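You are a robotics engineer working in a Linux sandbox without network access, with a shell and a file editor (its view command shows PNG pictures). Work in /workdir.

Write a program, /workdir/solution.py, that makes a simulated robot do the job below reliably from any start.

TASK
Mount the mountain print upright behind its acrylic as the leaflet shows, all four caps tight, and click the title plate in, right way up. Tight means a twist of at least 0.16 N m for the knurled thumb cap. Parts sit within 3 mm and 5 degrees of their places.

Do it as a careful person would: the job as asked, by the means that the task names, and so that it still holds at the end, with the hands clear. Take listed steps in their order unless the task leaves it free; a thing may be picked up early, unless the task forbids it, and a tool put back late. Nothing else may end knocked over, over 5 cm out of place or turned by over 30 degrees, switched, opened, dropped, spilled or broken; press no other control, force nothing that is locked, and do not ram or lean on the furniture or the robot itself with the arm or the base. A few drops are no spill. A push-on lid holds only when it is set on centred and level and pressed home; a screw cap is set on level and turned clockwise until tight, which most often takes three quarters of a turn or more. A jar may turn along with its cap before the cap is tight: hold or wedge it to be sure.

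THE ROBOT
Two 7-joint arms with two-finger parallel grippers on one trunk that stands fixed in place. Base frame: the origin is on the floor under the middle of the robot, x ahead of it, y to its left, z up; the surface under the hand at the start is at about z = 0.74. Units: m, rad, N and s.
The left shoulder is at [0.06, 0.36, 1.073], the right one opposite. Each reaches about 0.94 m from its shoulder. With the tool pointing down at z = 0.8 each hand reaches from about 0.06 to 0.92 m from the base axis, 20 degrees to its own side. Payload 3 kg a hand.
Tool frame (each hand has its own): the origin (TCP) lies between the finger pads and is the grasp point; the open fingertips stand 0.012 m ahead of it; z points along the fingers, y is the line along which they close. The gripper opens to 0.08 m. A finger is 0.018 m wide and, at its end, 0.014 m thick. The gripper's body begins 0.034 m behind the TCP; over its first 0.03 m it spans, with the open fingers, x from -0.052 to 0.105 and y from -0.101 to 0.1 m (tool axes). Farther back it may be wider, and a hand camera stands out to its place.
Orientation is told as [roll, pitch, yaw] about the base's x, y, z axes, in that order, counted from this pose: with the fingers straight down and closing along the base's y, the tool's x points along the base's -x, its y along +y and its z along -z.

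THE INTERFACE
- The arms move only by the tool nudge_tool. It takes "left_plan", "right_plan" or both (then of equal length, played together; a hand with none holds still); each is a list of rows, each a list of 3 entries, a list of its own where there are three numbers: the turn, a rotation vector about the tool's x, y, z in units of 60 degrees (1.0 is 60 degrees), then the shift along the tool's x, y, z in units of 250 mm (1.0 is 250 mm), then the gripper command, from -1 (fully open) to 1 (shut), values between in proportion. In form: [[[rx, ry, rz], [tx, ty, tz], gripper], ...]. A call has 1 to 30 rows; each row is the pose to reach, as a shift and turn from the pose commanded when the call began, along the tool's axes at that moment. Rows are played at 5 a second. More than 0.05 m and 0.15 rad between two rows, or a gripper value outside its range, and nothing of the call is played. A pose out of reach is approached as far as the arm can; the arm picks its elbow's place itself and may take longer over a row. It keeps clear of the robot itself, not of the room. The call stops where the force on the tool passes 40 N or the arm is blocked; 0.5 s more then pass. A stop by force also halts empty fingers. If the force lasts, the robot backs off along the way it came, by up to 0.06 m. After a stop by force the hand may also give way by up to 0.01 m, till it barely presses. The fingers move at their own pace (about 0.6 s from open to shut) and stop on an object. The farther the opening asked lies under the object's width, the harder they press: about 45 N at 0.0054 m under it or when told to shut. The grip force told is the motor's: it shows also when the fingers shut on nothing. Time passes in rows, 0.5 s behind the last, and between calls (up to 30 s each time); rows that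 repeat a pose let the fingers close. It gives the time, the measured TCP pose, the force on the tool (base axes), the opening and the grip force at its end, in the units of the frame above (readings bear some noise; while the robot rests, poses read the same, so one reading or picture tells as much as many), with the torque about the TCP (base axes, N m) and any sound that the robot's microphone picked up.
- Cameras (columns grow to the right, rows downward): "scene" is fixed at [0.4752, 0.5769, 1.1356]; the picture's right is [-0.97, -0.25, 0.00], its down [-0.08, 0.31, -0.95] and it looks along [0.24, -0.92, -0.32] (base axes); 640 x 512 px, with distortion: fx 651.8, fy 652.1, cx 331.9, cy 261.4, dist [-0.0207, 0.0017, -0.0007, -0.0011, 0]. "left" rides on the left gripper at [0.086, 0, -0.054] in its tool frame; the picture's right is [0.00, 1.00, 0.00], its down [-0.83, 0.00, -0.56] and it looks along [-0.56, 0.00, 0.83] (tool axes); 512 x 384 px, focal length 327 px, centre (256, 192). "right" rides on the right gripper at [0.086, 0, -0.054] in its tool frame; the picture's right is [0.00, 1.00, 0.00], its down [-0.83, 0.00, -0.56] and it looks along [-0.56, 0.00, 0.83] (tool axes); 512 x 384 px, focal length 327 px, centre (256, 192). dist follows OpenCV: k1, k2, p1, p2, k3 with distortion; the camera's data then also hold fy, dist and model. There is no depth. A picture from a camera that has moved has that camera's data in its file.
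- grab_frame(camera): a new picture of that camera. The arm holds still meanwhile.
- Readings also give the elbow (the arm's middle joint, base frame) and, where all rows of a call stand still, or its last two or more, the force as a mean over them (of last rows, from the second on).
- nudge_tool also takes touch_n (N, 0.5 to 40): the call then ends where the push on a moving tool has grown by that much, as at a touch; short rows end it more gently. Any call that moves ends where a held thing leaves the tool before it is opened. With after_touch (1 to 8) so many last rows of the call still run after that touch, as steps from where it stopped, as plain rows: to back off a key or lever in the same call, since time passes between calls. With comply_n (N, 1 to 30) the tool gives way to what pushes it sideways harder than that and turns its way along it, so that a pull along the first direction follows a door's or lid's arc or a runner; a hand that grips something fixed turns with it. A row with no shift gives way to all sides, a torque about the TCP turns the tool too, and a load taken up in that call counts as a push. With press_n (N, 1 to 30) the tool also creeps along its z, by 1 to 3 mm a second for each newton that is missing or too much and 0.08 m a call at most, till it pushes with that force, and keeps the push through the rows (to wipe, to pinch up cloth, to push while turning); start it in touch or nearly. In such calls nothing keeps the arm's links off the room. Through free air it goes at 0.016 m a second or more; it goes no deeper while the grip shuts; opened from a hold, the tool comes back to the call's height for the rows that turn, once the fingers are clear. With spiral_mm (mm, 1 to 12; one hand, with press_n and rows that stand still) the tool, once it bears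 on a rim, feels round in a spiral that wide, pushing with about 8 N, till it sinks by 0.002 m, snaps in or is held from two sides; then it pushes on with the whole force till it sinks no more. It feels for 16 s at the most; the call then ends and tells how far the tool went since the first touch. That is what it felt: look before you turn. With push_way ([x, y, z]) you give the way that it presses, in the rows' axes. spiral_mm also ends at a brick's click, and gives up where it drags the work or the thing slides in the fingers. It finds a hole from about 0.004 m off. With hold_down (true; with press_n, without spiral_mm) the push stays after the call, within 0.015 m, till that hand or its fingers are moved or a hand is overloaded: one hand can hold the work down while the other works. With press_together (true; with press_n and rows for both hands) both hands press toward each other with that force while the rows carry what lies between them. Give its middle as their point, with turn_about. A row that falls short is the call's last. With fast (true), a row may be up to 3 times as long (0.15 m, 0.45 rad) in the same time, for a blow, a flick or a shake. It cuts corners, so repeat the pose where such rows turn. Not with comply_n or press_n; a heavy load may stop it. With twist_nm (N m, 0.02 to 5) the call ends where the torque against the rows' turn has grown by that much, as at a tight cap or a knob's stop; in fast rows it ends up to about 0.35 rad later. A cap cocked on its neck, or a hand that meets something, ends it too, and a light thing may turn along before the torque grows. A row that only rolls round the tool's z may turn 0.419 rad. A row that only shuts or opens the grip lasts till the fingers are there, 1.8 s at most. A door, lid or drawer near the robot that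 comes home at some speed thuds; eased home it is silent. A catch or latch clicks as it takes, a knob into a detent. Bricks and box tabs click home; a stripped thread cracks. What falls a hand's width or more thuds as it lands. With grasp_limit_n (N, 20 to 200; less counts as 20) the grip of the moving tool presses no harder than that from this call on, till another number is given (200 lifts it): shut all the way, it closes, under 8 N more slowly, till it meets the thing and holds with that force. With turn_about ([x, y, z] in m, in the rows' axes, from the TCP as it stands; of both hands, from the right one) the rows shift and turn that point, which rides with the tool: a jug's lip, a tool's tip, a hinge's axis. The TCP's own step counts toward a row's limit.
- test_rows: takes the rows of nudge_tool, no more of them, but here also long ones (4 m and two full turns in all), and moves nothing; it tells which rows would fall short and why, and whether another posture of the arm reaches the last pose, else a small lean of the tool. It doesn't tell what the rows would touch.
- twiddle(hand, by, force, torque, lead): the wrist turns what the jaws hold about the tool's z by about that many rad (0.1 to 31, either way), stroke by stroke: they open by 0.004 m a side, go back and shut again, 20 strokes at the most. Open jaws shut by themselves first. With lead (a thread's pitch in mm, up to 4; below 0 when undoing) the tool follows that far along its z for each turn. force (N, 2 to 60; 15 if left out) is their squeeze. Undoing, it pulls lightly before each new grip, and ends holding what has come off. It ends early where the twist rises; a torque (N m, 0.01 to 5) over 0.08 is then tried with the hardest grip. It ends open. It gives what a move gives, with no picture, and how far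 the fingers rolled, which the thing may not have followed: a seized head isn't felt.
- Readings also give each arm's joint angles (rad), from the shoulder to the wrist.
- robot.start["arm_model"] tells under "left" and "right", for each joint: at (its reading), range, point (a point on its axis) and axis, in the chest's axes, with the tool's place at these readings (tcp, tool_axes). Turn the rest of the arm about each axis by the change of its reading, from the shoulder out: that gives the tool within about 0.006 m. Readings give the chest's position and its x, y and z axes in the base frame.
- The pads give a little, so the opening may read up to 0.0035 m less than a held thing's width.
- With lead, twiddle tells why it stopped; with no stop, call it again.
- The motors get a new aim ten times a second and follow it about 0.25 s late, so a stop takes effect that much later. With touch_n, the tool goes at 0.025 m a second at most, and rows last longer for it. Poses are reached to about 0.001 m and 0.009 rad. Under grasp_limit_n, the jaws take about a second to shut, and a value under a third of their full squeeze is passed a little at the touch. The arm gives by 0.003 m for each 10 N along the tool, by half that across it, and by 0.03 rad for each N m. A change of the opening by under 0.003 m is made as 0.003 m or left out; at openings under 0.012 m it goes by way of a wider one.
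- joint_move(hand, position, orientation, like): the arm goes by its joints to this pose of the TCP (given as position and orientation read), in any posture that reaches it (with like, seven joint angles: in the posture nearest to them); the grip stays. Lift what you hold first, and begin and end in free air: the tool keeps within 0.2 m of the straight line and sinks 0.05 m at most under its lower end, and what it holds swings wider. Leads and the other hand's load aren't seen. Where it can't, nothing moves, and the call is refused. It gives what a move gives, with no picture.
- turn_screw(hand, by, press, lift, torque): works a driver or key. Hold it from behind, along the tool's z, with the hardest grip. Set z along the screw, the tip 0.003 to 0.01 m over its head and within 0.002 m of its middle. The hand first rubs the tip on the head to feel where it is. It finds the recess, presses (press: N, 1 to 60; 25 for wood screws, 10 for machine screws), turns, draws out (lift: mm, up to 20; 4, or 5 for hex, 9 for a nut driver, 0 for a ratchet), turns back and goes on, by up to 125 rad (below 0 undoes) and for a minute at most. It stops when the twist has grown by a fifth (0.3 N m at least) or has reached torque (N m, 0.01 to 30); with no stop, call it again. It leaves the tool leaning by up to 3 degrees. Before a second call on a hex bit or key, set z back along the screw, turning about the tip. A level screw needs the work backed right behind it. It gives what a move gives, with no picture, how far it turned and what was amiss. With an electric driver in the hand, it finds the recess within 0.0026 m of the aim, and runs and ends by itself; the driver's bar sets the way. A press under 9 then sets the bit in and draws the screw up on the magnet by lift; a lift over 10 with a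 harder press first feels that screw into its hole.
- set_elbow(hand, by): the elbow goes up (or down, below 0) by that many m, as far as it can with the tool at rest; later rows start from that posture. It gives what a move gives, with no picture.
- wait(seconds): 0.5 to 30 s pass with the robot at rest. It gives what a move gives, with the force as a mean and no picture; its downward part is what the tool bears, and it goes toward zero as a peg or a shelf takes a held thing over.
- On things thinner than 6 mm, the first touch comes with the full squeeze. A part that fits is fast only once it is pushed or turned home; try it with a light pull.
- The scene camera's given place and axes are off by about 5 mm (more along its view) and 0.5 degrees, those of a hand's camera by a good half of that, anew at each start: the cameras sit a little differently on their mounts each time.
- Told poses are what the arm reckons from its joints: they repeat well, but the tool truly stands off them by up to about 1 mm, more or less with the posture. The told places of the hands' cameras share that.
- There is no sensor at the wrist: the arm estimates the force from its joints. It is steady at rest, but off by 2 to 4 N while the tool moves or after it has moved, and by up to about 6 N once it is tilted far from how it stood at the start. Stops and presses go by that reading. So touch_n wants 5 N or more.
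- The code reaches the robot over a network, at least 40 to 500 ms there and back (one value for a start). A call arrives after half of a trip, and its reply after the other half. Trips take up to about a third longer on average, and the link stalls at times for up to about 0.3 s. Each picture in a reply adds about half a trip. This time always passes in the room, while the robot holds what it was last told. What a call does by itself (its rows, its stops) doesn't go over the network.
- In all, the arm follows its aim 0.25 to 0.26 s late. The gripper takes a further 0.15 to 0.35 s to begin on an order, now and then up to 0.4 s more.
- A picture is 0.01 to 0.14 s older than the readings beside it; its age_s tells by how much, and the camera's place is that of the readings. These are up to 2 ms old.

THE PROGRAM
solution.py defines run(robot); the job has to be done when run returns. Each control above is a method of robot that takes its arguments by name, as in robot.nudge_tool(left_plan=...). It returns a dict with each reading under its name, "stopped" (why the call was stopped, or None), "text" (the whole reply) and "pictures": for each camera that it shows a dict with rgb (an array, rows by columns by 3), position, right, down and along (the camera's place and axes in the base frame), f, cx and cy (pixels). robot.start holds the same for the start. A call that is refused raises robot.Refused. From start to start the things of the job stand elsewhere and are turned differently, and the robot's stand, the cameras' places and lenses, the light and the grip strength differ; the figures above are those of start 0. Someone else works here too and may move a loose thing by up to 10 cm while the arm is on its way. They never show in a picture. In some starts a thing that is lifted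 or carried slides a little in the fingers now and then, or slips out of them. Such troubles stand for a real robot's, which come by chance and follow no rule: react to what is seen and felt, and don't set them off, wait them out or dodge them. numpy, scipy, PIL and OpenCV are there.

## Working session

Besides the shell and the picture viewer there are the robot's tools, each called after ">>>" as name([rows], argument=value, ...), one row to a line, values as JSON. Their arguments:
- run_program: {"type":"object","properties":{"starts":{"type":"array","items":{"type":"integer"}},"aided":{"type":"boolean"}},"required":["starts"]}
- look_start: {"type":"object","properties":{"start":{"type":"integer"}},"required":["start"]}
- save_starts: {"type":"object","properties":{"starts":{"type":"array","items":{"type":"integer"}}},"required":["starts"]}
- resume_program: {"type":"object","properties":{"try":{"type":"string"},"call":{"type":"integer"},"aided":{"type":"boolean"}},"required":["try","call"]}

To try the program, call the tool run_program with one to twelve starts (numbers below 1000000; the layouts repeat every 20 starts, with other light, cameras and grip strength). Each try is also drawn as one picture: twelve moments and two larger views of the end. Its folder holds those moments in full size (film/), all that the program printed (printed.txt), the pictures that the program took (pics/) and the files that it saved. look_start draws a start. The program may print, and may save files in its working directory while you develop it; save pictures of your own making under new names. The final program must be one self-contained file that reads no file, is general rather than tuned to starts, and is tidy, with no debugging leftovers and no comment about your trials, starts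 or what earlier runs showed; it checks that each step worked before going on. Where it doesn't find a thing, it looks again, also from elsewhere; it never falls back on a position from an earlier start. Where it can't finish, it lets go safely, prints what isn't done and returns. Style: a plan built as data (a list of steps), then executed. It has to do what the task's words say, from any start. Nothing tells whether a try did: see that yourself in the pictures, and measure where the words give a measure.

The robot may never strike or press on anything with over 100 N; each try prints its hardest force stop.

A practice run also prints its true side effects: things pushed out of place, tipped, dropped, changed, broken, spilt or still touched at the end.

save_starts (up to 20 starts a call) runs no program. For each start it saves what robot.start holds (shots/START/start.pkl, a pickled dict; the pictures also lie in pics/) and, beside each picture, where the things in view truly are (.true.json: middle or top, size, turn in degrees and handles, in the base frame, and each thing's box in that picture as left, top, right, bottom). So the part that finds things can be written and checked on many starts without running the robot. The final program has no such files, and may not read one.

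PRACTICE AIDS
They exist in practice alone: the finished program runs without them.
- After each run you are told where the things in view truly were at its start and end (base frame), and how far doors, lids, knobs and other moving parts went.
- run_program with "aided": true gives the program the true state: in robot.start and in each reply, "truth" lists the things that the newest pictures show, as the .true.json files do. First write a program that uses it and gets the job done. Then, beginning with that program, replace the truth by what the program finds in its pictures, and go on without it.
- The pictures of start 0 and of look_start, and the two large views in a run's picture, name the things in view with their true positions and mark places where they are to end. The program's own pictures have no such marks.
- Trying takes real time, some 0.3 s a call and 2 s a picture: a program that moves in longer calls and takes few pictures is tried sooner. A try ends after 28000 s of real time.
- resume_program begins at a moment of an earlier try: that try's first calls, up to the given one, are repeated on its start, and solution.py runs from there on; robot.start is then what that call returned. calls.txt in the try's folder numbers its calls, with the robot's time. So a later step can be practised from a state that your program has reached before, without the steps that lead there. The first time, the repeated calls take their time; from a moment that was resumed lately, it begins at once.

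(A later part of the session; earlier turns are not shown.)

```bash
cd /workdir && cat src/d_shapes.py src/e_search.py src/f_bench.py
```

```text
# ---------------------------------------------------------------------------
# Outlines of the parts, each in its own frame and as seen from an eye
# ---------------------------------------------------------------------------
DARK = tuple(-share for share in LIGHT)


def wood_outline(eye):
    """The panel's edges that stand against the mat, and the title's holes."""
    top = rectangle(PANEL_HALF, 0, WOOD, 0.006, trim=0.03)
    return np.vstack([top[facing(top, eye) < -0.03]] + [ring((*hole, 0), TITLE_HOLE_RADIUS, DARK, 12) for hole in TITLE_HOLES])


def panel_outline(eye):
    studs = [flanks(np.array(stud), 0.95 * STUD_RADIUS, 0.005, 0.029, eye, NOT_WOOD, 6) for stud in STUDS]
    return np.vstack([wood_outline(eye)] + studs)


def covered_panel_outline(eye, sheets):
    """What sheets in these frames leave to be seen of the panel."""
    outline = wood_outline(eye)
    for sheet in sheets:
        outline = outline[~behind(outline[:, :3], eye, sheet, np.add(SHEET_HALF, 0.004))]
    return outline


def tube_outline(eye, radius, length, bore, with_wall):
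    """A cylinder about the z axis: the end that faces the eye, its bore, and the wall's silhouette."""
    end = UP * math.copysign(length / 2, eye[2])
    face_on = (abs(eye[2]) - length / 2) / np.linalg.norm(eye)
    rim = ring(end, radius, ANY_COLOUR if with_wall else LIGHT, 24)
    parts = [rim if face_on > 0.15 else rim[facing(rim, eye) > 0]]
    if bore and face_on > 0.35:
        parts.append(ring(end, bore, DARK, 14))
    if with_wall and face_on < 0.95:
        far_rim = ring(-end, radius, ANY_COLOUR, 24)
        parts.append(far_rim[facing(far_rim, eye) > 0.1])
        parts.append(flanks(np.zeros(2), radius, -0.4 * length, 0.4 * length, eye, ANY_COLOUR, 6))
    return np.vstack(parts)


def barrel_top_outline(eye):
    return tube_outline(eye, BARREL_RADIUS, BARREL_HEIGHT, BORE_RADIUS, False)


def barrel_outline(eye):
    return tube_outline(eye, BARREL_RADIUS, BARREL_HEIGHT, BORE_RADIUS, True)


def cap_top_outline(eye):
    return tube_outline(eye, CAP_RADIUS, CAP_HEIGHT, 0, False)


def cap_outline(eye):
    return tube_outline(eye, CAP_RADIUS, CAP_HEIGHT, 0, True)


def sheet_outline(eye):
    """The edges of a sheet that stand against the background, and its holes."""
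    top = rectangle(SHEET_HALF, 0, ANY_COLOUR, 0.008, trim=0.006)
    top[facing(top, eye) > 0, 2] = -SHEET_THICK
    holes = [ring((x - SHEET_SEAT[0], y, -SHEET_THICK / 2), 0.9 * SHEET_HOLE_RADIUS, ANY_COLOUR, 8) for x, y in STUDS]
    return np.vstack([top] + holes)


def held_cap_outline(eye):
    return ring(UP * CAP_HEIGHT / 2, CAP_RADIUS, ANY_COLOUR, 32)


def label_outline(eye):
    return rectangle(LABEL_HALF, 0, GOLD, 0.002, trim=0.002)


def seated_barrel_outline(eye):
    return ring(UP * BARREL_HEIGHT / 2, BARREL_RADIUS, NOT_WOOD, 32)


def stud_outline(eye):
    """A bare stud against the panel; the frame lies at its foot."""
    foot = ring(np.zeros(3), STUD_RADIUS, NOT_WOOD, 24)
    tip = ring(UP * (STUD_HEIGHT - 0.0004), STUD_RADIUS - 0.0004, NOT_WOOD, 24)
    sides = flanks(np.zeros(2), STUD_RADIUS, 0.003, STUD_HEIGHT - 0.003, eye, NOT_WOOD, 10)
    return np.vstack([foot[facing(foot, eye) > 0.2], tip[facing(tip, eye) < -0.2], sides])


# ---------------------------------------------------------------------------
# Searching a picture for small parts
# ---------------------------------------------------------------------------
DIRECTIONS, TILE, BORDER = 16, 32, 96


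def edge_maps(view):
    """How clearly an edge crosses each pixel, per direction: as a fall in brightness, and as any change."""
    soft = cv2.GaussianBlur(view.rgb, (0, 0), 1.0)
    dx, dy = cv2.Sobel(soft, cv2.CV_32F, 1, 0) / 8, cv2.Sobel(soft, cv2.CV_32F, 0, 1) / 8
    total = np.sqrt(np.mean(dx ** 2 + dy ** 2, axis=2)) + 1e-3
    maps = np.zeros((2, DIRECTIONS) + total.shape, np.float32)
    for k in range(DIRECTIONS):
        angle = 2 * math.pi * k / DIRECTIONS
        slope = dx * math.cos(angle) + dy * math.sin(angle)
        for signed, strength in enumerate((np.sqrt(np.mean(slope ** 2, axis=2)), -slope.mean(axis=2))):
            clear = np.clip((strength - 0.8) / 2.4, 0, 1) * np.clip((strength / total - 0.75) / 0.2, 0, 1)
            maps[signed, k] = cv2.GaussianBlur(clear * view.free, (0, 0), 0.7)
    return np.pad(maps, ((0, 0), (0, 0), (BORDER, BORDER), (BORDER, BORDER)))


def template(view, frame, outline_of):
    """An outline's points, their pixel places, and which of the edge maps each of them belongs in."""
    to_camera = inverse(view.camera) @ frame
    outline = outline_of(inverse(to_camera)[:3, 3])
    pixels, normals = edge_normals(view, to_camera, outline)
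    brightness = outline[:, 9:].sum(axis=1)
    angles = np.arctan2(normals[:, 1], normals[:, 0]) + math.pi * (brightness < 0)
    bins = np.rint(angles / (2 * math.pi) * DIRECTIONS).astype(int) % DIRECTIONS
    return apply(frame, outline[:, :3]), pixels, (np.abs(brightness) > 0.5).astype(int), bins


def search(view, maps, place_of, outline_of, least):
    """Slide an upright part's outline over the picture. Gives (score, pixel of its middle) of good places.

    place_of(pixel) tells where the part's middle would be if it showed there, or None.
    """
    scores = np.zeros(view.free.shape, np.float32)
    for row in range(0, scores.shape[0] - TILE + 1, TILE):
        for column in range(0, scores.shape[1] - TILE + 1, TILE):
            middle = np.array([column, row]) + TILE // 2
            point = place_of(middle)
            if point is None or not 0.07 < apply(inverse(view.camera), point)[2] < 0.42:
                continue
            _, pixels, kinds, bins = template(view, pose(point), outline_of)
            corners = np.clip(np.rint(pixels - middle), -BORDER, BORDER).astype(int) + [column + BORDER, row + BORDER]
            windows = [maps[kind, k, y:y + TILE, x:x + TILE] for kind, k, (x, y) in zip(kinds, bins, corners)]
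            scores[row:row + TILE, column:column + TILE] = np.mean(windows, axis=0)
    rows, columns = np.nonzero((scores > least) & (scores == cv2.dilate(scores, np.ones((21, 21), np.uint8))))
    return [(float(scores[r, c]), np.array([c, r], float)) for r, c in zip(rows, columns)]


def sweep(views, frames, outline_of, reach, step, yaws):
    """For each frame of a flat shape, the best of a grid of shifts and turns in its own plane; the best of all comes first."""
    steps = np.arange(-reach, reach + step / 2, step)
    shifts = np.stack(np.meshgrid(steps, steps, [0.0]), -1).reshape(-1, 3)
    scores = np.zeros((len(frames), len(yaws), len(shifts)))
    for view in views:
        maps = edge_maps(view)
        for frame, rows in zip(frames, scores):
            for yaw, row in zip(yaws, rows):
                points, _, kinds, bins = template(view, frame @ pose(axes=about_z(yaw)), outline_of)
                pixels = np.rint(view.project(points[None] + (shifts @ frame[:3, :3].T)[:, None])) + BORDER
                x, y = np.clip(pixels, 0, np.array(maps.shape[:1:-1]) - 1).astype(int).transpose(2, 0, 1)
                row += maps[kinds, bins, y, x].mean(axis=1)
    found = []
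    for index in np.argsort(-scores.max(axis=(1, 2))):
        yaw, shift = np.unravel_index(scores[index].argmax(), scores.shape[1:])
        found.append(frames[index] @ pose(shifts[shift], about_z(yaws[yaw])))
    return found


def glints(view, level):
    """Bright colourless streaks as long as a lying barrel. Gives (pixel, direction) of each."""
    cell = 0.001
    steps = np.arange(-0.25, 0.25, cell)
    middle = pose(view.on_plane(view.centre, level))
    flat, shown = view.flatten(middle, steps, steps)
    plain = 1.5 * flat.min(axis=2) - 0.5 * flat.max(axis=2)
    raised = cv2.morphologyEx(plain, cv2.MORPH_TOPHAT, cv2.getStructuringElement(cv2.MORPH_ELLIPSE, (29, 29)))
    raised *= cv2.erode(shown.astype(np.uint8), np.ones((3, 3), np.uint8))
    strong = (raised > 22) & (raised > 0.4 * cv2.dilate(raised, np.ones((15, 15), np.uint8)))
    count, labels, stats, _ = cv2.connectedComponentsWithStats(cv2.dilate(strong.astype(np.uint8), np.ones((3, 3), np.uint8)))
    slopes = np.stack(np.gradient(plain), -1)
    found = []
    for label in np.flatnonzero((stats[:, cv2.CC_STAT_AREA] > 60) & (stats[:, cv2.CC_STAT_AREA] < 600)):
        cells = np.argwhere((labels == label) & strong)
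        inner = np.linalg.norm(cells - cells.mean(axis=0), axis=1) < 7
        inside, colour = slopes[tuple(cells[inner].T)], flat[tuple(cells.T)].sum(axis=0)
        if len(inside) < 12 or colour.min() < 0.75 * colour.max():
            continue
        spread, directions = np.linalg.eigh(inside.T @ inside)
        along, across = (cells @ directions).T * cell
        length = np.percentile(along, 98) - np.percentile(along, 2)
        if spread[0] < 0.25 * spread[1] and 0.015 < length < 0.025 and np.ptp(across) < 0.02:
            centre = directions @ [(along.max() + along.min()) / 2, across.mean()] + steps[0]
            found.append((view.project(apply(middle, np.append(centre, 0))), np.append(directions[:, 0], 0)))
    return found


def blobs(view, level, is_wanted, cell, span):
    """Patches of a colour on a level plane. Gives (frame with x along the short side, sizes, filled share)."""
    steps = np.arange(-span, span, cell)
    middle = pose(view.on_plane(view.centre, level))
    flat, shown = view.flatten(middle, steps, steps)
    hue, saturation, value = cv2.cvtColor(flat / 255, cv2.COLOR_RGB2HSV).transpose(2, 0, 1)
    mask = cv2.morphologyEx((is_wanted(hue, saturation, value) & shown).astype(np.uint8), cv2.MORPH_OPEN, np.ones((3, 3), np.uint8))
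    found = []
    for contour in cv2.findContours(mask, cv2.RETR_EXTERNAL, cv2.CHAIN_APPROX_NONE)[0]:
        centre, sizes, yaw = cv2.minAreaRect(np.ascontiguousarray(contour[:, 0, ::-1]))
        frame = middle @ pose(np.append(np.array(centre) * cell + steps[0], 0), about_z(yaw + 90 * (sizes[0] > sizes[1])))
        found.append((frame, np.sort(sizes) * cell, cv2.contourArea(contour) / max(sizes[0] * sizes[1], 1)))
    return found


# ---------------------------------------------------------------------------
# What is known about the bench, and how much room a hand has on it
# ---------------------------------------------------------------------------
class Block:
    """An obstacle with a rounded outline that reaches down from the top face in which its frame lies."""

    def __init__(self, frame, half=(0.0, 0.0), radius=0.0):
        self.back, self.half, self.radius = inverse(frame), np.array(half), radius

    def beside(self, points):
        """Distance from the outline, seen from above (below 0: inside)."""
        over = np.abs(apply(self.back, points)[..., :2]) - self.half
        return np.linalg.norm(np.maximum(over, 0), axis=-1) + np.minimum(over.max(axis=-1), 0) - self.radius

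    def above(self, points):
        return points @ self.back[2, :3] + self.back[2, 3]

    def gaps(self, points):
        beside, above = self.beside(points), self.above(points)
        return np.where((beside > 0) & (above > 0), np.hypot(beside, above), np.maximum(beside, above))


class Part:
    """A part of the kit. Barrels and caps have their frame in the middle, flat parts in the top face."""

    SIZES = {"barrel": (BARREL_RADIUS, BARREL_HEIGHT), "cap": (CAP_RADIUS, CAP_HEIGHT)}

    def __init__(self, kind, frame):
        self.kind, self.frame = kind, frame

    @property
    def point(self):
        return self.frame[:3, 3]

    @property
    def upright(self):
        return self.frame[2, 2] > 0.7

    def block(self):
        if self.kind not in self.SIZES:
            return Block(self.frame, TITLE_HALF if self.kind == "title" else SHEET_HALF)
        radius, length = self.SIZES[self.kind]
        if self.upright:
            return Block(pose(self.point + UP * length / 2), radius=radius)
        axis = self.frame[:3, 2]
        return Block(pose(self.point + UP * radius, np.c_[axis, np.cross(UP, axis), UP]), (length / 2, radius))


class Sheet(Part):
    """The print or the acrylic, with the side of the board that its rests are on (1: left, -1: right)."""

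    def __init__(self, kind, frame, side):
        super().__init__(kind, frame)
        self.side = side
        self.failed_pinches = []


def box_points(xs, ys, zs, spacing):
    """Points on the faces of a box."""
    axes = [np.linspace(low, high, math.ceil(abs(high - low) / spacing) + 1) for low, high in (xs, ys, zs)]
    grid = np.stack(np.meshgrid(*axes, indexing="ij"), -1)
    face = np.ones(grid.shape[:3], bool)
    face[1:-1, 1:-1, 1:-1] = False
    return grid[face]


def hand_points(opening):
    """Points on the hand in the tool's frame, each with the extra room that it wants."""
    fingers = [box_points((-0.009, 0.009), (side * opening / 2, side * (opening / 2 + thick)), zs, 0.005)
               for side in (-1, 1) for thick, zs in ((0.015, (0.004, 0.012)), (0.019, (-0.010, 0.0)), (0.027, (-0.034, -0.014)))]
    body = [box_points((-0.020, 0.020), (-0.101, 0.101), (-0.046, -0.034), 0.008),
            box_points((-0.032, 0.032), (-0.101, 0.101), (-0.100, -0.056), 0.012),
            box_points((-0.052, -0.032), (-0.030, 0.030), (-0.090, -0.045), 0.010),
            box_points((0.072, 0.112), (-0.018, 0.018), (-0.086, -0.045), 0.008),
            box_points((-0.055, 0.055), (-0.055, 0.055), (-0.260, -0.130), 0.030)]
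    fingers, body = np.vstack(fingers), np.vstack(body)
    return np.vstack([fingers, body]), np.r_[np.zeros(len(fingers)), np.full(len(body), 0.003)]


class Bench:
    """The work board with its panel, and the parts that have been seen on it."""

    def __init__(self, panel, wood_hue):
        self.panel, self.wood_hue = panel, wood_hue
        self.loose, self.mounted = [], []

    def frame(self, x, y, z=0.0):
        return self.panel @ pose((x, y, z))

    def point(self, x, y, z=0.0):
        return apply(self.panel, (x, y, z))

    def on_rests(self, side):
        return self.frame(RESTS[0], side * RESTS[1], REST_TOP + SHEET_THICK)

    @property
    def plinth(self):
        return Block(self.panel, PANEL_HALF)

    @property
    def board(self):
        return Block(self.frame(*BOARD_MIDDLE, MAT), BOARD_HALF)

    def floors(self):
        """The surfaces that things can stand on, from the top one down."""
        cover = [part.block() for part in self.mounted if part.kind in SHEETS][-1:]
        return cover + [self.plinth, self.board, Block(self.frame(0, 0, TABLE), (2.0, 2.0))]

    def sheets(self):
        return [part for part in self.loose + self.mounted if part.kind in SHEETS]

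    def jig(self):
        """Studs, corner brackets, title holder, pegs and sheet rests."""
        signs = (-1, 1)
        blocks = [Block(self.frame(*stud, STUD_HEIGHT), radius=STUD_RADIUS) for stud in STUDS]
        blocks += [Block(self.frame(0.108 * i, 0.1085 * j, MAT + 0.011), (0.016, 0.016)) for i in signs for j in signs]
        blocks += [Block(self.frame(-0.155, 0, MAT + 0.010), TITLE_HALF)]
        blocks += [Block(self.frame(-0.130, y, MAT + 0.008), radius=0.0025) for y in (0.20, 0.26, 0.32, 0.38)]
        blocks += [Block(self.frame(RESTS[0], RESTS[1] * i + 0.04 * j, REST_TOP), (REST_HALF, 0.005)) for i in signs for j in signs]
        return blocks

    def leaflet(self):
        """A slope that covers the leaflet, which leans back behind the board."""
        return Block(self.frame(LEAFLET_FOOT, 0, TABLE) @ pose(axes=about_y(-LEAFLET_SLOPE)), (0.4, 0.6))

    def solids(self, but=None):
        return self.jig() + [part.block() for part in self.loose + self.mounted if part is not but]

    def obstacles(self, but=None):
        return self.solids(but) + [self.leaflet()]

    def heights(self, points, but=None):
        """The height of the topmost surface under or over each point."""
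        return np.max([np.where(block.beside(points) < 0.001, points[:, 2] - block.above(points), 0.0)
                       for block in self.floors() + self.solids(but)], axis=0)

    def floor_under(self, point):
        return next(-floor.back[2, 3] for floor in self.floors() if floor.beside(point) < 0.001 or floor.half[0] > 1)

    def clearance(self, tool, opening, but=None):
        """The least gap between the hand at this pose and everything else."""
        points, extra = hand_points(opening)
        points = apply(tool, points)
        low = points[:, 2] < self.panel[2, 3] + STUD_HEIGHT + 0.02
        low |= apply(inverse(self.panel), points)[:, 0] > BOARD_MIDDLE[0] + BOARD_HALF[0]
        if not low.any():
            return 0.02
        points, extra = points[low], extra[low]
        floors = min(np.min(floor.gaps(points) - extra) for floor in self.floors())
        return min([floors + 0.002] + [np.min(block.gaps(points) - extra) for block in self.obstacles(but)])

    def hidden(self, point, eye, but=None, margin=0.0):
        """Whether something stands between the eye and a point."""
        ray = point + np.linspace(0, 0.09, 31)[:, None] * unit(eye - point)
        return any(block.gaps(ray).min() < margin for block in self.obstacles(but) + [self.plinth])

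    def near(self, point, reach):
        return [part for part in self.loose if np.linalg.norm((part.point - point)[:2]) < reach]

    def nearest(self, kind, point, reach=np.inf):
        parts = [part for part in self.near(point, reach) if part.kind == kind]
        return min(parts, key=lambda part: np.linalg.norm(part.point - point), default=None)
```

```bash
cd /workdir && cat src/g_finders.py src/h_hands.py
```

```text
# ---------------------------------------------------------------------------
# Finding the panel and the parts
# ---------------------------------------------------------------------------
WORK_HEIGHT = 0.767
LEVEL_SHIFT = [0.004, 0.004, 0, 0, 0, 0]
# Ink in the upper and the lower half of "HIGH PASS AT DAWN", millimetre by millimetre.
LETTERING = ("046574655444566610486556347637730046567621575536659897469741",
             "147575766576676610584478766855752458767401575767977884245841")
UNDERSIDE = box_points((-SHEET_HALF[0], SHEET_HALF[0]), (-SHEET_HALF[1], SHEET_HALF[1]), (-SHEET_THICK, -SHEET_THICK), 0.005)
TOP_OUTLINES = {"barrel": barrel_top_outline, "cap": cap_top_outline}


def is_wood(hue, saturation, value):
    return (hue > 10) & (hue < 48) & (saturation > 0.3) & (value > 0.15)


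def find_panel(view):
    """The panel's rough frame and the hue of its wood, or None."""
    for frame, sizes, filled in blobs(view, UP * WORK_HEIGHT, is_wood, 0.002, 0.5):
        if filled < 0.7 or sizes[0] < 0.2 or sizes[1] > 0.29:
            continue
        quarters = [frame @ pose(axes=about_z(90 * k)) for k in range(4)]
        guesses = sweep([view], quarters, panel_outline, 0.021, 0.0015, (-3, -1.5, 0, 1.5, 3))
        fits = [fit([view], guess, [0.005, 0.005, 0.008, 0.01, 0.01, 0.03], panel_outline, (8, 4, 3, 2, 2)) for guess in guesses]
        panel, share = max(fits, key=lambda found: found[1])
        if share > 0.65:
            steps = np.linspace(-0.09, 0.09, 20)
            colour = np.median(view.flatten(panel, steps, steps)[0], axis=(0, 1))[None, None] / 255
            return pose(panel[:3, 3], about_z(heading(panel))), float(cv2.cvtColor(colour, cv2.COLOR_RGB2HSV)[0, 0, 0])
    return None


def calibrate(views, panel, panel_spread, outline_of=panel_outline):
    """Fit the camera's mount, and within panel_spread the panel, to several views. Gives the panel and the shares."""
    mount = views[0].mount
    cameras = [view.camera for view in views]

    def placed(values, index):
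        return inverse(varied(cameras[index], values[:6])) @ varied(panel, values[6:])

    values, shares = solve(views, placed, [0.004] * 3 + [0.008] * 3 + list(panel_spread), outline_of, (16, 10, 6, 4, 3, 2, 2))
    mount.error = varied(mount.error, values[:6])
    return varied(panel, values[6:]), shares


def standing_places(bench, view, pixel, height):
    """Where a point at some height over its floor can be, if it shows at this pixel."""
    places = []
    for floor in bench.floors():
        point = view.on_plane(pixel, UP * (height - floor.back[2, 3]))
        if abs(bench.floor_under(point) + height - point[2]) < 0.001 and bench.board.beside(point) < 0.15:
            places.append(point)
    return places


def find_standing(bench, view):
    """The barrels and caps that stand upright in a view."""
    maps, found = edge_maps(view), []
    for kind, outline_of in TOP_OUTLINES.items():
        length = Part.SIZES[kind][1]

        def place_of(pixel):
            return next(iter(standing_places(bench, view, pixel, length / 2)), None)

        for _, pixel in search(view, maps, place_of, outline_of, 0.62):
            middle = place_of(pixel)
            if middle is None:
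                continue
            top = view.project(middle + UP * length / 2)
            fits = [fit([view], pose(point - UP * length / 2), LEVEL_SHIFT, outline_of, (3, 2, 2))
                    for point in standing_places(bench, view, top, length)]
            frame, share = max(fits, key=lambda found: found[1] - size_error(view, found[0], outline_of), default=(None, 0))
            if share > 0.7:
                found.append(Part(kind, frame))
    return found


def size_error(view, frame, outline_of):
    """Mean pixels by which an outline misses the edges."""
    to_camera = inverse(view.camera) @ frame
    misses = Match(view, to_camera, outline_of(inverse(to_camera)[:3, 3]), 3).misses(to_camera)
    return float(np.median(np.abs(misses))) if len(misses) else 3.0


def find_lying(bench, view, standing):
    """The barrels that lie on their side in a view."""
    found, eye = [], view.camera[:3, 3]
    others = bench.jig() + [bench.leaflet()] + [part.block() for part in standing + bench.mounted + bench.loose if part.upright]
    for pixel, axis in glints(view, bench.point(0, 0, TABLE + 2 * BARREL_RADIUS)):
        for top in standing_places(bench, view, pixel, 1.85 * BARREL_RADIUS)[-1:]:
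            ray = top + np.linspace(-0.012, 0.06, 30)[:, None] * unit(eye - top)
            if min(block.gaps(ray).min() for block in others) < 0.001 or np.linalg.norm(eye - top) > 0.4:
                continue
            guess = pose(top - UP * 0.85 * BARREL_RADIUS, np.c_[UP, np.cross(axis, UP), axis])
            fits = [fit([view], varied(guess, [0, aside, 0, 0, 0, 0]), [0, 0.002, 0.002, 0.02, 0, 0], barrel_outline, (4, 3, 2, 2), 1.2)
                    for aside in (-0.005, -0.0025, 0, 0.0025, 0.005)]
            frame, share = max(fits, key=lambda found: found[1])
            if share > 0.4:
                found.append(Part("barrel", frame))
    return found


def find_title(bench, view):
    """The title plate, laid level where its gold label shows, or None."""
    def is_gold(hue, saturation, value):
        return (hue > bench.wood_hue + 8) & (hue < 68) & (saturation > 0.3) & (value > 0.25)

    for frame, sizes, filled in blobs(view, bench.point(0, 0, MAT + TITLE_HEIGHT + TITLE_PINS), is_gold, 0.001, 0.3):
        if filled > 0.6 and 0.005 < sizes[0] < 0.026 and 0.052 < sizes[1] < 0.09:
            if apply(inverse(bench.panel), frame[:3, 3])[0] < BOARD_MIDDLE[0] + BOARD_HALF[0]:
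                return Part("title", frame)
    return None


def fit_title(bench, views):
    """The title plate's frame from close views on several sides, with x toward the top of its lettering, or None."""
    sightings = [(view, part.frame) for view in views for part in [find_title(bench, view)] if part]
    if len(sightings) < 2:
        return None
    rays = [unit(frame[:3, 3] - view.camera[:3, 3]) for view, frame in sightings]
    across = [np.eye(3) - np.outer(ray, ray) + 1e-3 * np.eye(3) for ray in rays]
    middle = np.linalg.solve(sum(across), sum(matrix @ frame[:3, 3] for matrix, (_, frame) in zip(across, sightings)))
    guesses = [pose(middle, sightings[0][1][:3, :3] @ about_y(roll) @ about_x(pitch)) for roll in (0, -35, 35) for pitch in (0, -10, 10)]
    fits = [fit(views, guess, [0.004] * 3 + [0.15, 0.3, 0.1], label_outline, (10, 6, 4, 3, 2, 2)) for guess in guesses]
    frame, share = max(fits, key=lambda found: found[1])
    turned = frame @ pose(axes=about_z(180))
    lead = sum(lettering_match(view, frame) - lettering_match(view, turned) for view in views) / len(views)
    debug('title', share, lead, [round(lettering_match(v, frame if lead > 0 else turned), 2) for v in views])
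    if share < 0.7 or abs(lead) < 0.1:
        return None
    return frame if lead > 0 else turned


def lettering_match(view, frame):
    """How well the ink on the label agrees with its words, read in this frame."""
    flat, _ = view.flatten(frame, 0.001875 - 0.00025 * np.arange(16), 0.029875 - 0.00025 * np.arange(240), view.rgb)
    ink = -flat[..., :2].reshape(2, 8, 60, 4, 2).mean(axis=(1, 3, 4))
    expected = np.array([[float(digit) for digit in row] for row in LETTERING])
    detail = [(rows - cv2.blur(rows, (9, 1)))[:, 2:-2].ravel() for rows in (ink.astype(float), expected)]
    return float(np.corrcoef(*detail)[0, 1])


def observe(bench, view):
    """Bring the list of small loose parts up to date with a view."""
    eye = view.camera[:3, 3]
    taken = bench.jig()[:len(STUDS)] + [part.block() for part in bench.loose if part.kind in SHEETS]
    taken += [part.block() for part in bench.mounted if part.kind not in SHEETS]
    title = find_title(bench, view)
    found = [part for part in find_standing(bench, view) if min(block.beside(part.point) for block in taken) > 0.003]
    found += [title] if title else []
    found += find_lying(bench, view, found)
    for part in list(bench.loose):
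        if part.kind in SHEETS:
            continue
        rim = part.point + ring(UP * 0.008, 0.04 if part.kind == "title" else 0.016, ANY_COLOUR, 8)[:, :3]
        in_plain_view = (np.linalg.norm(eye - part.point) < 0.26 and view.shows(view.project(rim)).all()
                         and not bench.hidden(part.point + UP * 0.01, eye, part, 0.002))
        seen_again = any(np.linalg.norm((new.point - part.point)[:2]) < 0.015 for new in found)
        if in_plain_view or seen_again or (title and part.kind == "title"):
            bench.loose.remove(part)
    bench.loose += found


def find_sheet(view, guess):
    """The frame of a sheet that lies level near the guess, or None."""
    frame, = sweep([view], [guess], sheet_outline, 0.036, 0.0015, np.arange(-12, 13, 1.5))
    frame, share = fit([view], frame, [0.003, 0.003, 0, 0, 0, 0.03], sheet_outline, (4, 3, 2, 2), 1.2)
    debug('level sheet', round(share, 2))
    return frame if share > 0.55 else None


def resting(bench, place, but):
    """How a sheet with its middle and heading at a place would lie on whatever is under it."""
    heights = bench.heights(apply(place, UNDERSIDE), but) - place[2, 3]
    planes = ConvexHull(np.vstack([np.c_[UNDERSIDE[:, :2], heights], -UP])).equations
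    planes = planes[planes[:, 2] > 0.5]
    lowest = planes[np.argmax(planes[:, 3] / planes[:, 2])]
    return place @ pose(UP * (SHEET_THICK - lowest[3] / lowest[2]), swing(UP, lowest[:3]))


def fit_sheet(views, guess):
    return fit(views, guess, [0.004, 0.004, 0.004, 0.05, 0.05, 0.03], sheet_outline, (8, 6, 4, 3, 2, 2), 1.2)


def over_studs(bench, sheet):
    """Whether a sheet's holes are all near their studs."""
    offset = inverse(bench.frame(*SHEET_SEAT)) @ sheet
    return np.abs(apply(offset, UNDERSIDE) - UNDERSIDE)[:, :2].max() < 0.012


def find_fallen_sheet(bench, view, part, middle):
    """The frame of a sheet that lies anyhow near a point of the panel's plane, but not over the studs, or None."""
    steps = np.arange(-0.075, 0.08, 0.03)
    places = [bench.frame(middle[0] + x, middle[1] + y) @ pose(axes=about_z(yaw)) for x in steps for y in steps for yaw in (-30, 0, 30)]
    guesses = sweep([view], [resting(bench, place, part) for place in places], sheet_outline, 0.016, 0.002, np.arange(-16, 17, 2))
    fits = [fit_sheet([view], guess) for guess in guesses[:20]]
    frame, share = max([found for found in fits if not over_studs(bench, found[0])], key=lambda found: found[1], default=(None, 0))
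    debug('fallen', round(share, 2), frame is not None and apply(inverse(bench.panel), frame[:3, 3]))
    return frame if share > 0.45 else None


def blueness(view, frame):
    """How blue a sheet's picture area is."""
    flat, shown = view.flatten(frame, np.linspace(-0.055, 0.055, 24), np.linspace(-0.06, 0.06, 24))
    return float(np.mean(((flat[..., 2] - flat[..., 0]) / (flat.sum(axis=2) + 1))[shown]))


# ---------------------------------------------------------------------------
# Getting about, looking and choosing poses
# ---------------------------------------------------------------------------
FARTHEST_PANEL = (0.78, -0.32, WORK_HEIGHT)
RACK_CORNER = (-0.635, -0.218, 0.0)
TRAVEL_HEIGHT, CARRY_HEIGHT = 0.12, 0.07
WANTED_ROOM = 0.005
TOUCH = 7
OVERVIEWS = ((0.58, -0.36), (0.58, -0.10), (0.55, -0.60), (0.40, -0.36), (0.50, 0.12), (0.38, -0.08))
CALIBRATION_VIEWS = ((0, 10, 0.29), (-70, 0, 0.23), (0, 0, 0.20), (80, 0, 0.23), (160, 25, 0.28))
SURVEY = ((-0.15, -0.33), (0.03, -0.30), (-0.15, -0.10), (-0.15, 0.13), (0.05, 0.16), (0.05, 0.37), (-0.13, 0.39))
WIDER_SURVEY = ((-0.25, 0.42), (-0.25, 0.15), (-0.25, -0.12), (-0.25, -0.38), (-0.05, -0.47), (0.09, -0.17),
                (0.0, 0.0), (0.12, 0.25), (0.02, 0.50))
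WATCH_POSTS = ((0.08, 0.27, 0.16), (0.0, 0.27, 0.23), (0.02, 0.19, 0.28))
PARKING = {"left": pose((0.30, 0.20, 1.10), hand_axes(20)), "right": pose((0.50, -0.45, 1.05), hand_axes(0))}


class Hands:
    """The two arms at the bench. The right one works; the left one lends its camera and fetches what only it can reach."""

    def __init__(self, robot):
        self.right, self.left = Arm(robot, "right"), Arm(robot, "left")
        self.arm, self.load = self.right, None
        self.bench, self.watch_posts = None, []

    @property
    def panel(self):
        return self.bench.panel if self.bench else pose(FARTHEST_PANEL)

    @property
    def rack(self):
        """The near corner of the shelf rack that stands beside the right elbow."""
        return apply(self.panel, RACK_CORNER)

    def raised(self, tool):
        return shifted(tool, UP * max(0.0, self.panel[2, 3] + TRAVEL_HEIGHT - tool[2, 3]))

    def travel(self, target, opening=None, step=0.03):
        """Go up, across and down to a pose."""
        arm = self.arm
        if np.linalg.norm((target - arm.tool)[:2, 3]) > 0.012 or np.linalg.norm((target - arm.tool)[:3, :3]) > 0.15:
            if distance(arm.tool, self.raised(arm.tool)) > 0.005:
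                arm.go(self.raised(arm.tool), step=step)
            arm.swing_to(self.raised(target), self.rack)
        arm.go(target, opening=opening, step=step)

    def carry(self, target):
        """Take a held part to a pose, low and around the loose sheets, so that a slip would do little harm."""
        arm, bench = self.arm, self.bench
        start, end = (shifted(tool, UP * max(0.0, self.panel[2, 3] + CARRY_HEIGHT - tool[2, 3])) for tool in (arm.tool, target))
        (x, y, z), (_, last_y, _) = apply(inverse(self.panel), [start[:3, 3], end[:3, 3]])
        lane, gate = -PANEL_HALF[0], math.copysign(min(abs(y), PANEL_HALF[1] + 0.03), y)
        routes = [[start] + [pose(bench.point(*corner, z), start[:3, :3]) for corner in corners] + [end]
                  for corners in ([], [(x, gate)], [(lane, y), (lane, gate)], [(lane, y), (lane, last_y)])]
        sheets = [part.block() for part in bench.loose if part.kind in SHEETS]

        def price(route):
            legs = [np.linspace(a[:3, 3], b[:3, 3], 20) for a, b in zip(route, route[1:])]
            over = [np.mean([min([1.0] + [sheet.beside(point) for sheet in sheets]) < 0.015 for point in leg]) for leg in legs]
            return sum(np.linalg.norm(leg[-1] - leg[0]) * (1 + 20 * share) for leg, share in zip(legs, over))

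        route = min(routes, key=price) + [target]
        if arm.follows(route, self.rack) and min(bench.clearance(tool, arm.opening) for tool in arm.route(route[:-1])[1:]) > -0.001:
            arm.go(*route, step=0.02)
        else:
            debug('HIGH CARRY')
            self.travel(target, step=0.02)

    def park(self, arm):
        if distance(arm.tool, self.raised(arm.tool)) > 0.005:
            arm.go(self.raised(arm.tool))
        if distance(arm.tool, PARKING[arm.side]) > 0.02:
            arm.swing_to(PARKING[arm.side], self.rack)

    def work_with(self, arm):
        """Make one arm the working one, with the other out of its way."""
        self.park(self.left if arm is self.right else self.right)
        self.arm = arm

    def strain(self, tool):
        """A price for poses near the end of the arm's reach or the wrist's range, and for turning the hand."""
        wound = self.arm.winding(tool)[1]
        return (max(0.0, self.arm.stretch(tool) - 0.69) / 0.015 + max(0.0, abs(wound) - 115) / 30
                + abs(wound - self.arm.winding(self.arm.tool)[1]) / 360)

    def choose(self, options, opening, but=None, least_room=0.0003):
        """The best of (price, pose) options that the arm reaches from above with room for the hand, or None."""
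        tools = [self.arm.eased(tool) for _, tool in options]
        queue = [(options[index][0] + self.strain(tool), False, index) for index, tool in enumerate(tools) if self.arm.within_range(tool)]
        heapq.heapify(queue)
        trials = 60
        while queue and trials:
            price, has_room, index = heapq.heappop(queue)
            tool = tools[index]
            if has_room:
                trials -= 1
                if self.arm.reaches(self.raised(tool), tool, self.rack):
                    return tool
            else:
                room = self.bench.clearance(tool, opening, but)
                if room > least_room:
                    heapq.heappush(queue, (price + 4 * max(0.0, 1 - room / WANTED_ROOM), True, index))
        return None

    def look_at(self, point, span, but=None, yaw=0, opening=FULL_OPENING):
        """A picture of a point from the steepest side on which nothing hides it."""
        options = []
        for turned in range(-90, 181, 30):
            for lean in (0, 12, 24):
                tool = looking_at(point, hand_axes(turned, lean), span)
                eye = apply(tool, CAMERA_IN_TOOL[:3, 3])
                rim = point + ring(np.zeros(3), 0.011, ANY_COLOUR, 6)[:, :3]
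                hidden = np.mean([self.bench.hidden(place, eye, but) for place in rim]) if self.arm.within_range(tool) else 1
                options.append((abs(wrapped(turned - yaw)) / 90 + abs(lean - 12) / 24 + 6 * hidden, tool))
        tool = self.choose(options, opening, least_room=0.012)
        if tool is None:
            return None
        self.travel(tool, opening)
        return self.arm.look()

    def survey_view(self, x, y):
        tool = looking_at(self.bench.point(x, y, MAT), hand_axes(0, 8), 0.29)
        for _ in range(20):
            if self.arm.stretch(tool) > WRIST_REACH - 0.02:
                tool = shifted(tool, 0.01 * unit(self.arm.shoulder - tool[:3, 3]) * [1, 1, 0])
        self.travel(tool, FULL_OPENING, step=0.04)
        return self.arm.look()

    def panel_view(self, yaw, lean, span):
        self.travel(looking_at(self.bench.point(-0.03, 0), hand_axes(yaw, lean), span), FULL_OPENING)
        return self.arm.look()

    def find_bench(self):
        """Find the panel, and learn from several sides where it is and how the camera sits."""
        for x, y in OVERVIEWS:
            self.travel(pose((x, y, WORK_HEIGHT + 0.36), hand_axes(0, 12)), FULL_OPENING)
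            found = find_panel(self.arm.look())
            if found:
                break
        else:
            raise Trouble("the panel was not found")
        self.bench, views = Bench(*found), []
        for view in CALIBRATION_VIEWS:
            views.append(self.panel_view(*view))
            self.bench.panel, shares = calibrate(views, self.bench.panel, [0.008] * 3 + [0, 0, 0.03])
        if np.median(shares) < 0.6:
            raise Trouble("the panel was not seen clearly enough to work on")
        rise = self.feel_height(self.bench.frame(-0.03, 0)) - self.bench.panel[2, 3]
        if abs(rise) > 0.008:
            raise Trouble("the panel is not where it was seen")
        self.arm.mount.error[:3, 3] -= rise * CAMERA_IN_TOOL[2, :3]
        self.bench.panel, _ = calibrate(views, shifted(self.bench.panel, UP * rise), [0.004, 0.004, 0, 0, 0, 0.02])

    def watch(self):
        """Pictures of the panel from the left hand's camera."""
        views = []
        for place in self.watch_posts:
            self.left.swing_to(place, self.rack)
            self.left.settle(place, 0.001)
            views.append(self.left.look())
        return views

    def brief_left(self):
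        """Learn how the left camera sits, at the places from which it will watch the sheets."""
        target = self.bench.point(*SHEET_SEAT, STUD_HEIGHT)
        self.watch_posts = []
        for post in WATCH_POSTS:
            eye = self.bench.point(*post)
            while self.left.stretch(camera_pose(eye, target)) > WRIST_REACH - 0.02:
                eye += 0.005 * unit(self.left.shoulder - eye)
            self.watch_posts.append(camera_pose(eye, target))
        self.survey_view(*SURVEY[1])
        _, shares = calibrate(self.watch(), self.bench.panel, [0] * 6)
        debug('left', np.array(shares))
        if np.median(shares) < 0.5:
            raise Mishap("the left camera does not see the panel clearly")

    def refresh_panel(self):
        """Measure the panel again; it has a little play on the board."""
        views = [self.panel_view(*view) for view in (CALIBRATION_VIEWS[0], CALIBRATION_VIEWS[-1])]
        covers = [pose((*SHEET_SEAT, STACK_TOP))] + [inverse(self.panel) @ part.frame for part in self.bench.sheets()]
        panel, share = fit(views, self.panel, [0.003, 0.003, 0, 0, 0, 0.02], lambda eye: covered_panel_outline(eye, covers), (10, 6, 3, 2, 2))
        debug('refresh', (panel - self.bench.panel)[:2, 3] * 1000, round(heading(panel) - heading(self.bench.panel), 2), round(share, 2))
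        if share < 0.5:
            raise Trouble("the panel is no longer where it was")
        self.bench.panel = panel

    def feel_height(self, place, above=0.012):
        """The height of the surface at a place, felt with the shut fingers."""
        tips = self.arm.eased(pose(place[:3, 3] + UP * FINGER_TIP, hand_axes(heading(place))))
        self.travel(shifted(tips, UP * above), SHUT)
        if not self.arm.move(shifted(tips, -UP * 0.012), step=0.002, touch_n=TOUCH):
            raise Trouble("the fingers met nothing where a surface should be")
        height = self.arm.tool[2, 3] - FINGER_TIP
        self.arm.move(shifted(tips, UP * above))
        return height

    def take_stock(self):
        """Note where the sheets and the small parts lie."""
        views = [self.survey_view(x, y) for x, y in SURVEY]

        def blueness_on(side):
            rests = self.bench.on_rests(side)
            return blueness(min(views, key=lambda view: np.linalg.norm(view.project(rests[:3, 3]) - view.centre)), rests)

        sides = sorted((1, -1), key=blueness_on, reverse=True)
        self.bench.loose = [Sheet(kind, self.bench.on_rests(side), side) for kind, side in zip(SHEETS, sides)]
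        for view in views:
            observe(self.bench, view)

    def locate(self, kind, near):
        """A loose part of this kind, freshly seen from close by."""
        places = iter(SURVEY + WIDER_SURVEY)
        for _ in range(40):
            part = self.bench.nearest(kind, near)
            if part is None:
                place = next(places, None)
                if place is None:
                    break
                observe(self.bench, self.survey_view(*place))
                continue
            for yaw in (0, 90):
                view = self.look_at(part.point + UP * 0.008, 0.19, part, yaw)
                if view is not None:
                    observe(self.bench, view)
                    seen = self.bench.nearest(kind, part.point, 0.03)
                    if seen is not None and seen is not part:
                        return seen
            if part in self.bench.loose:
                self.bench.loose.remove(part)
        raise Trouble(f"no loose {kind} was found")
```

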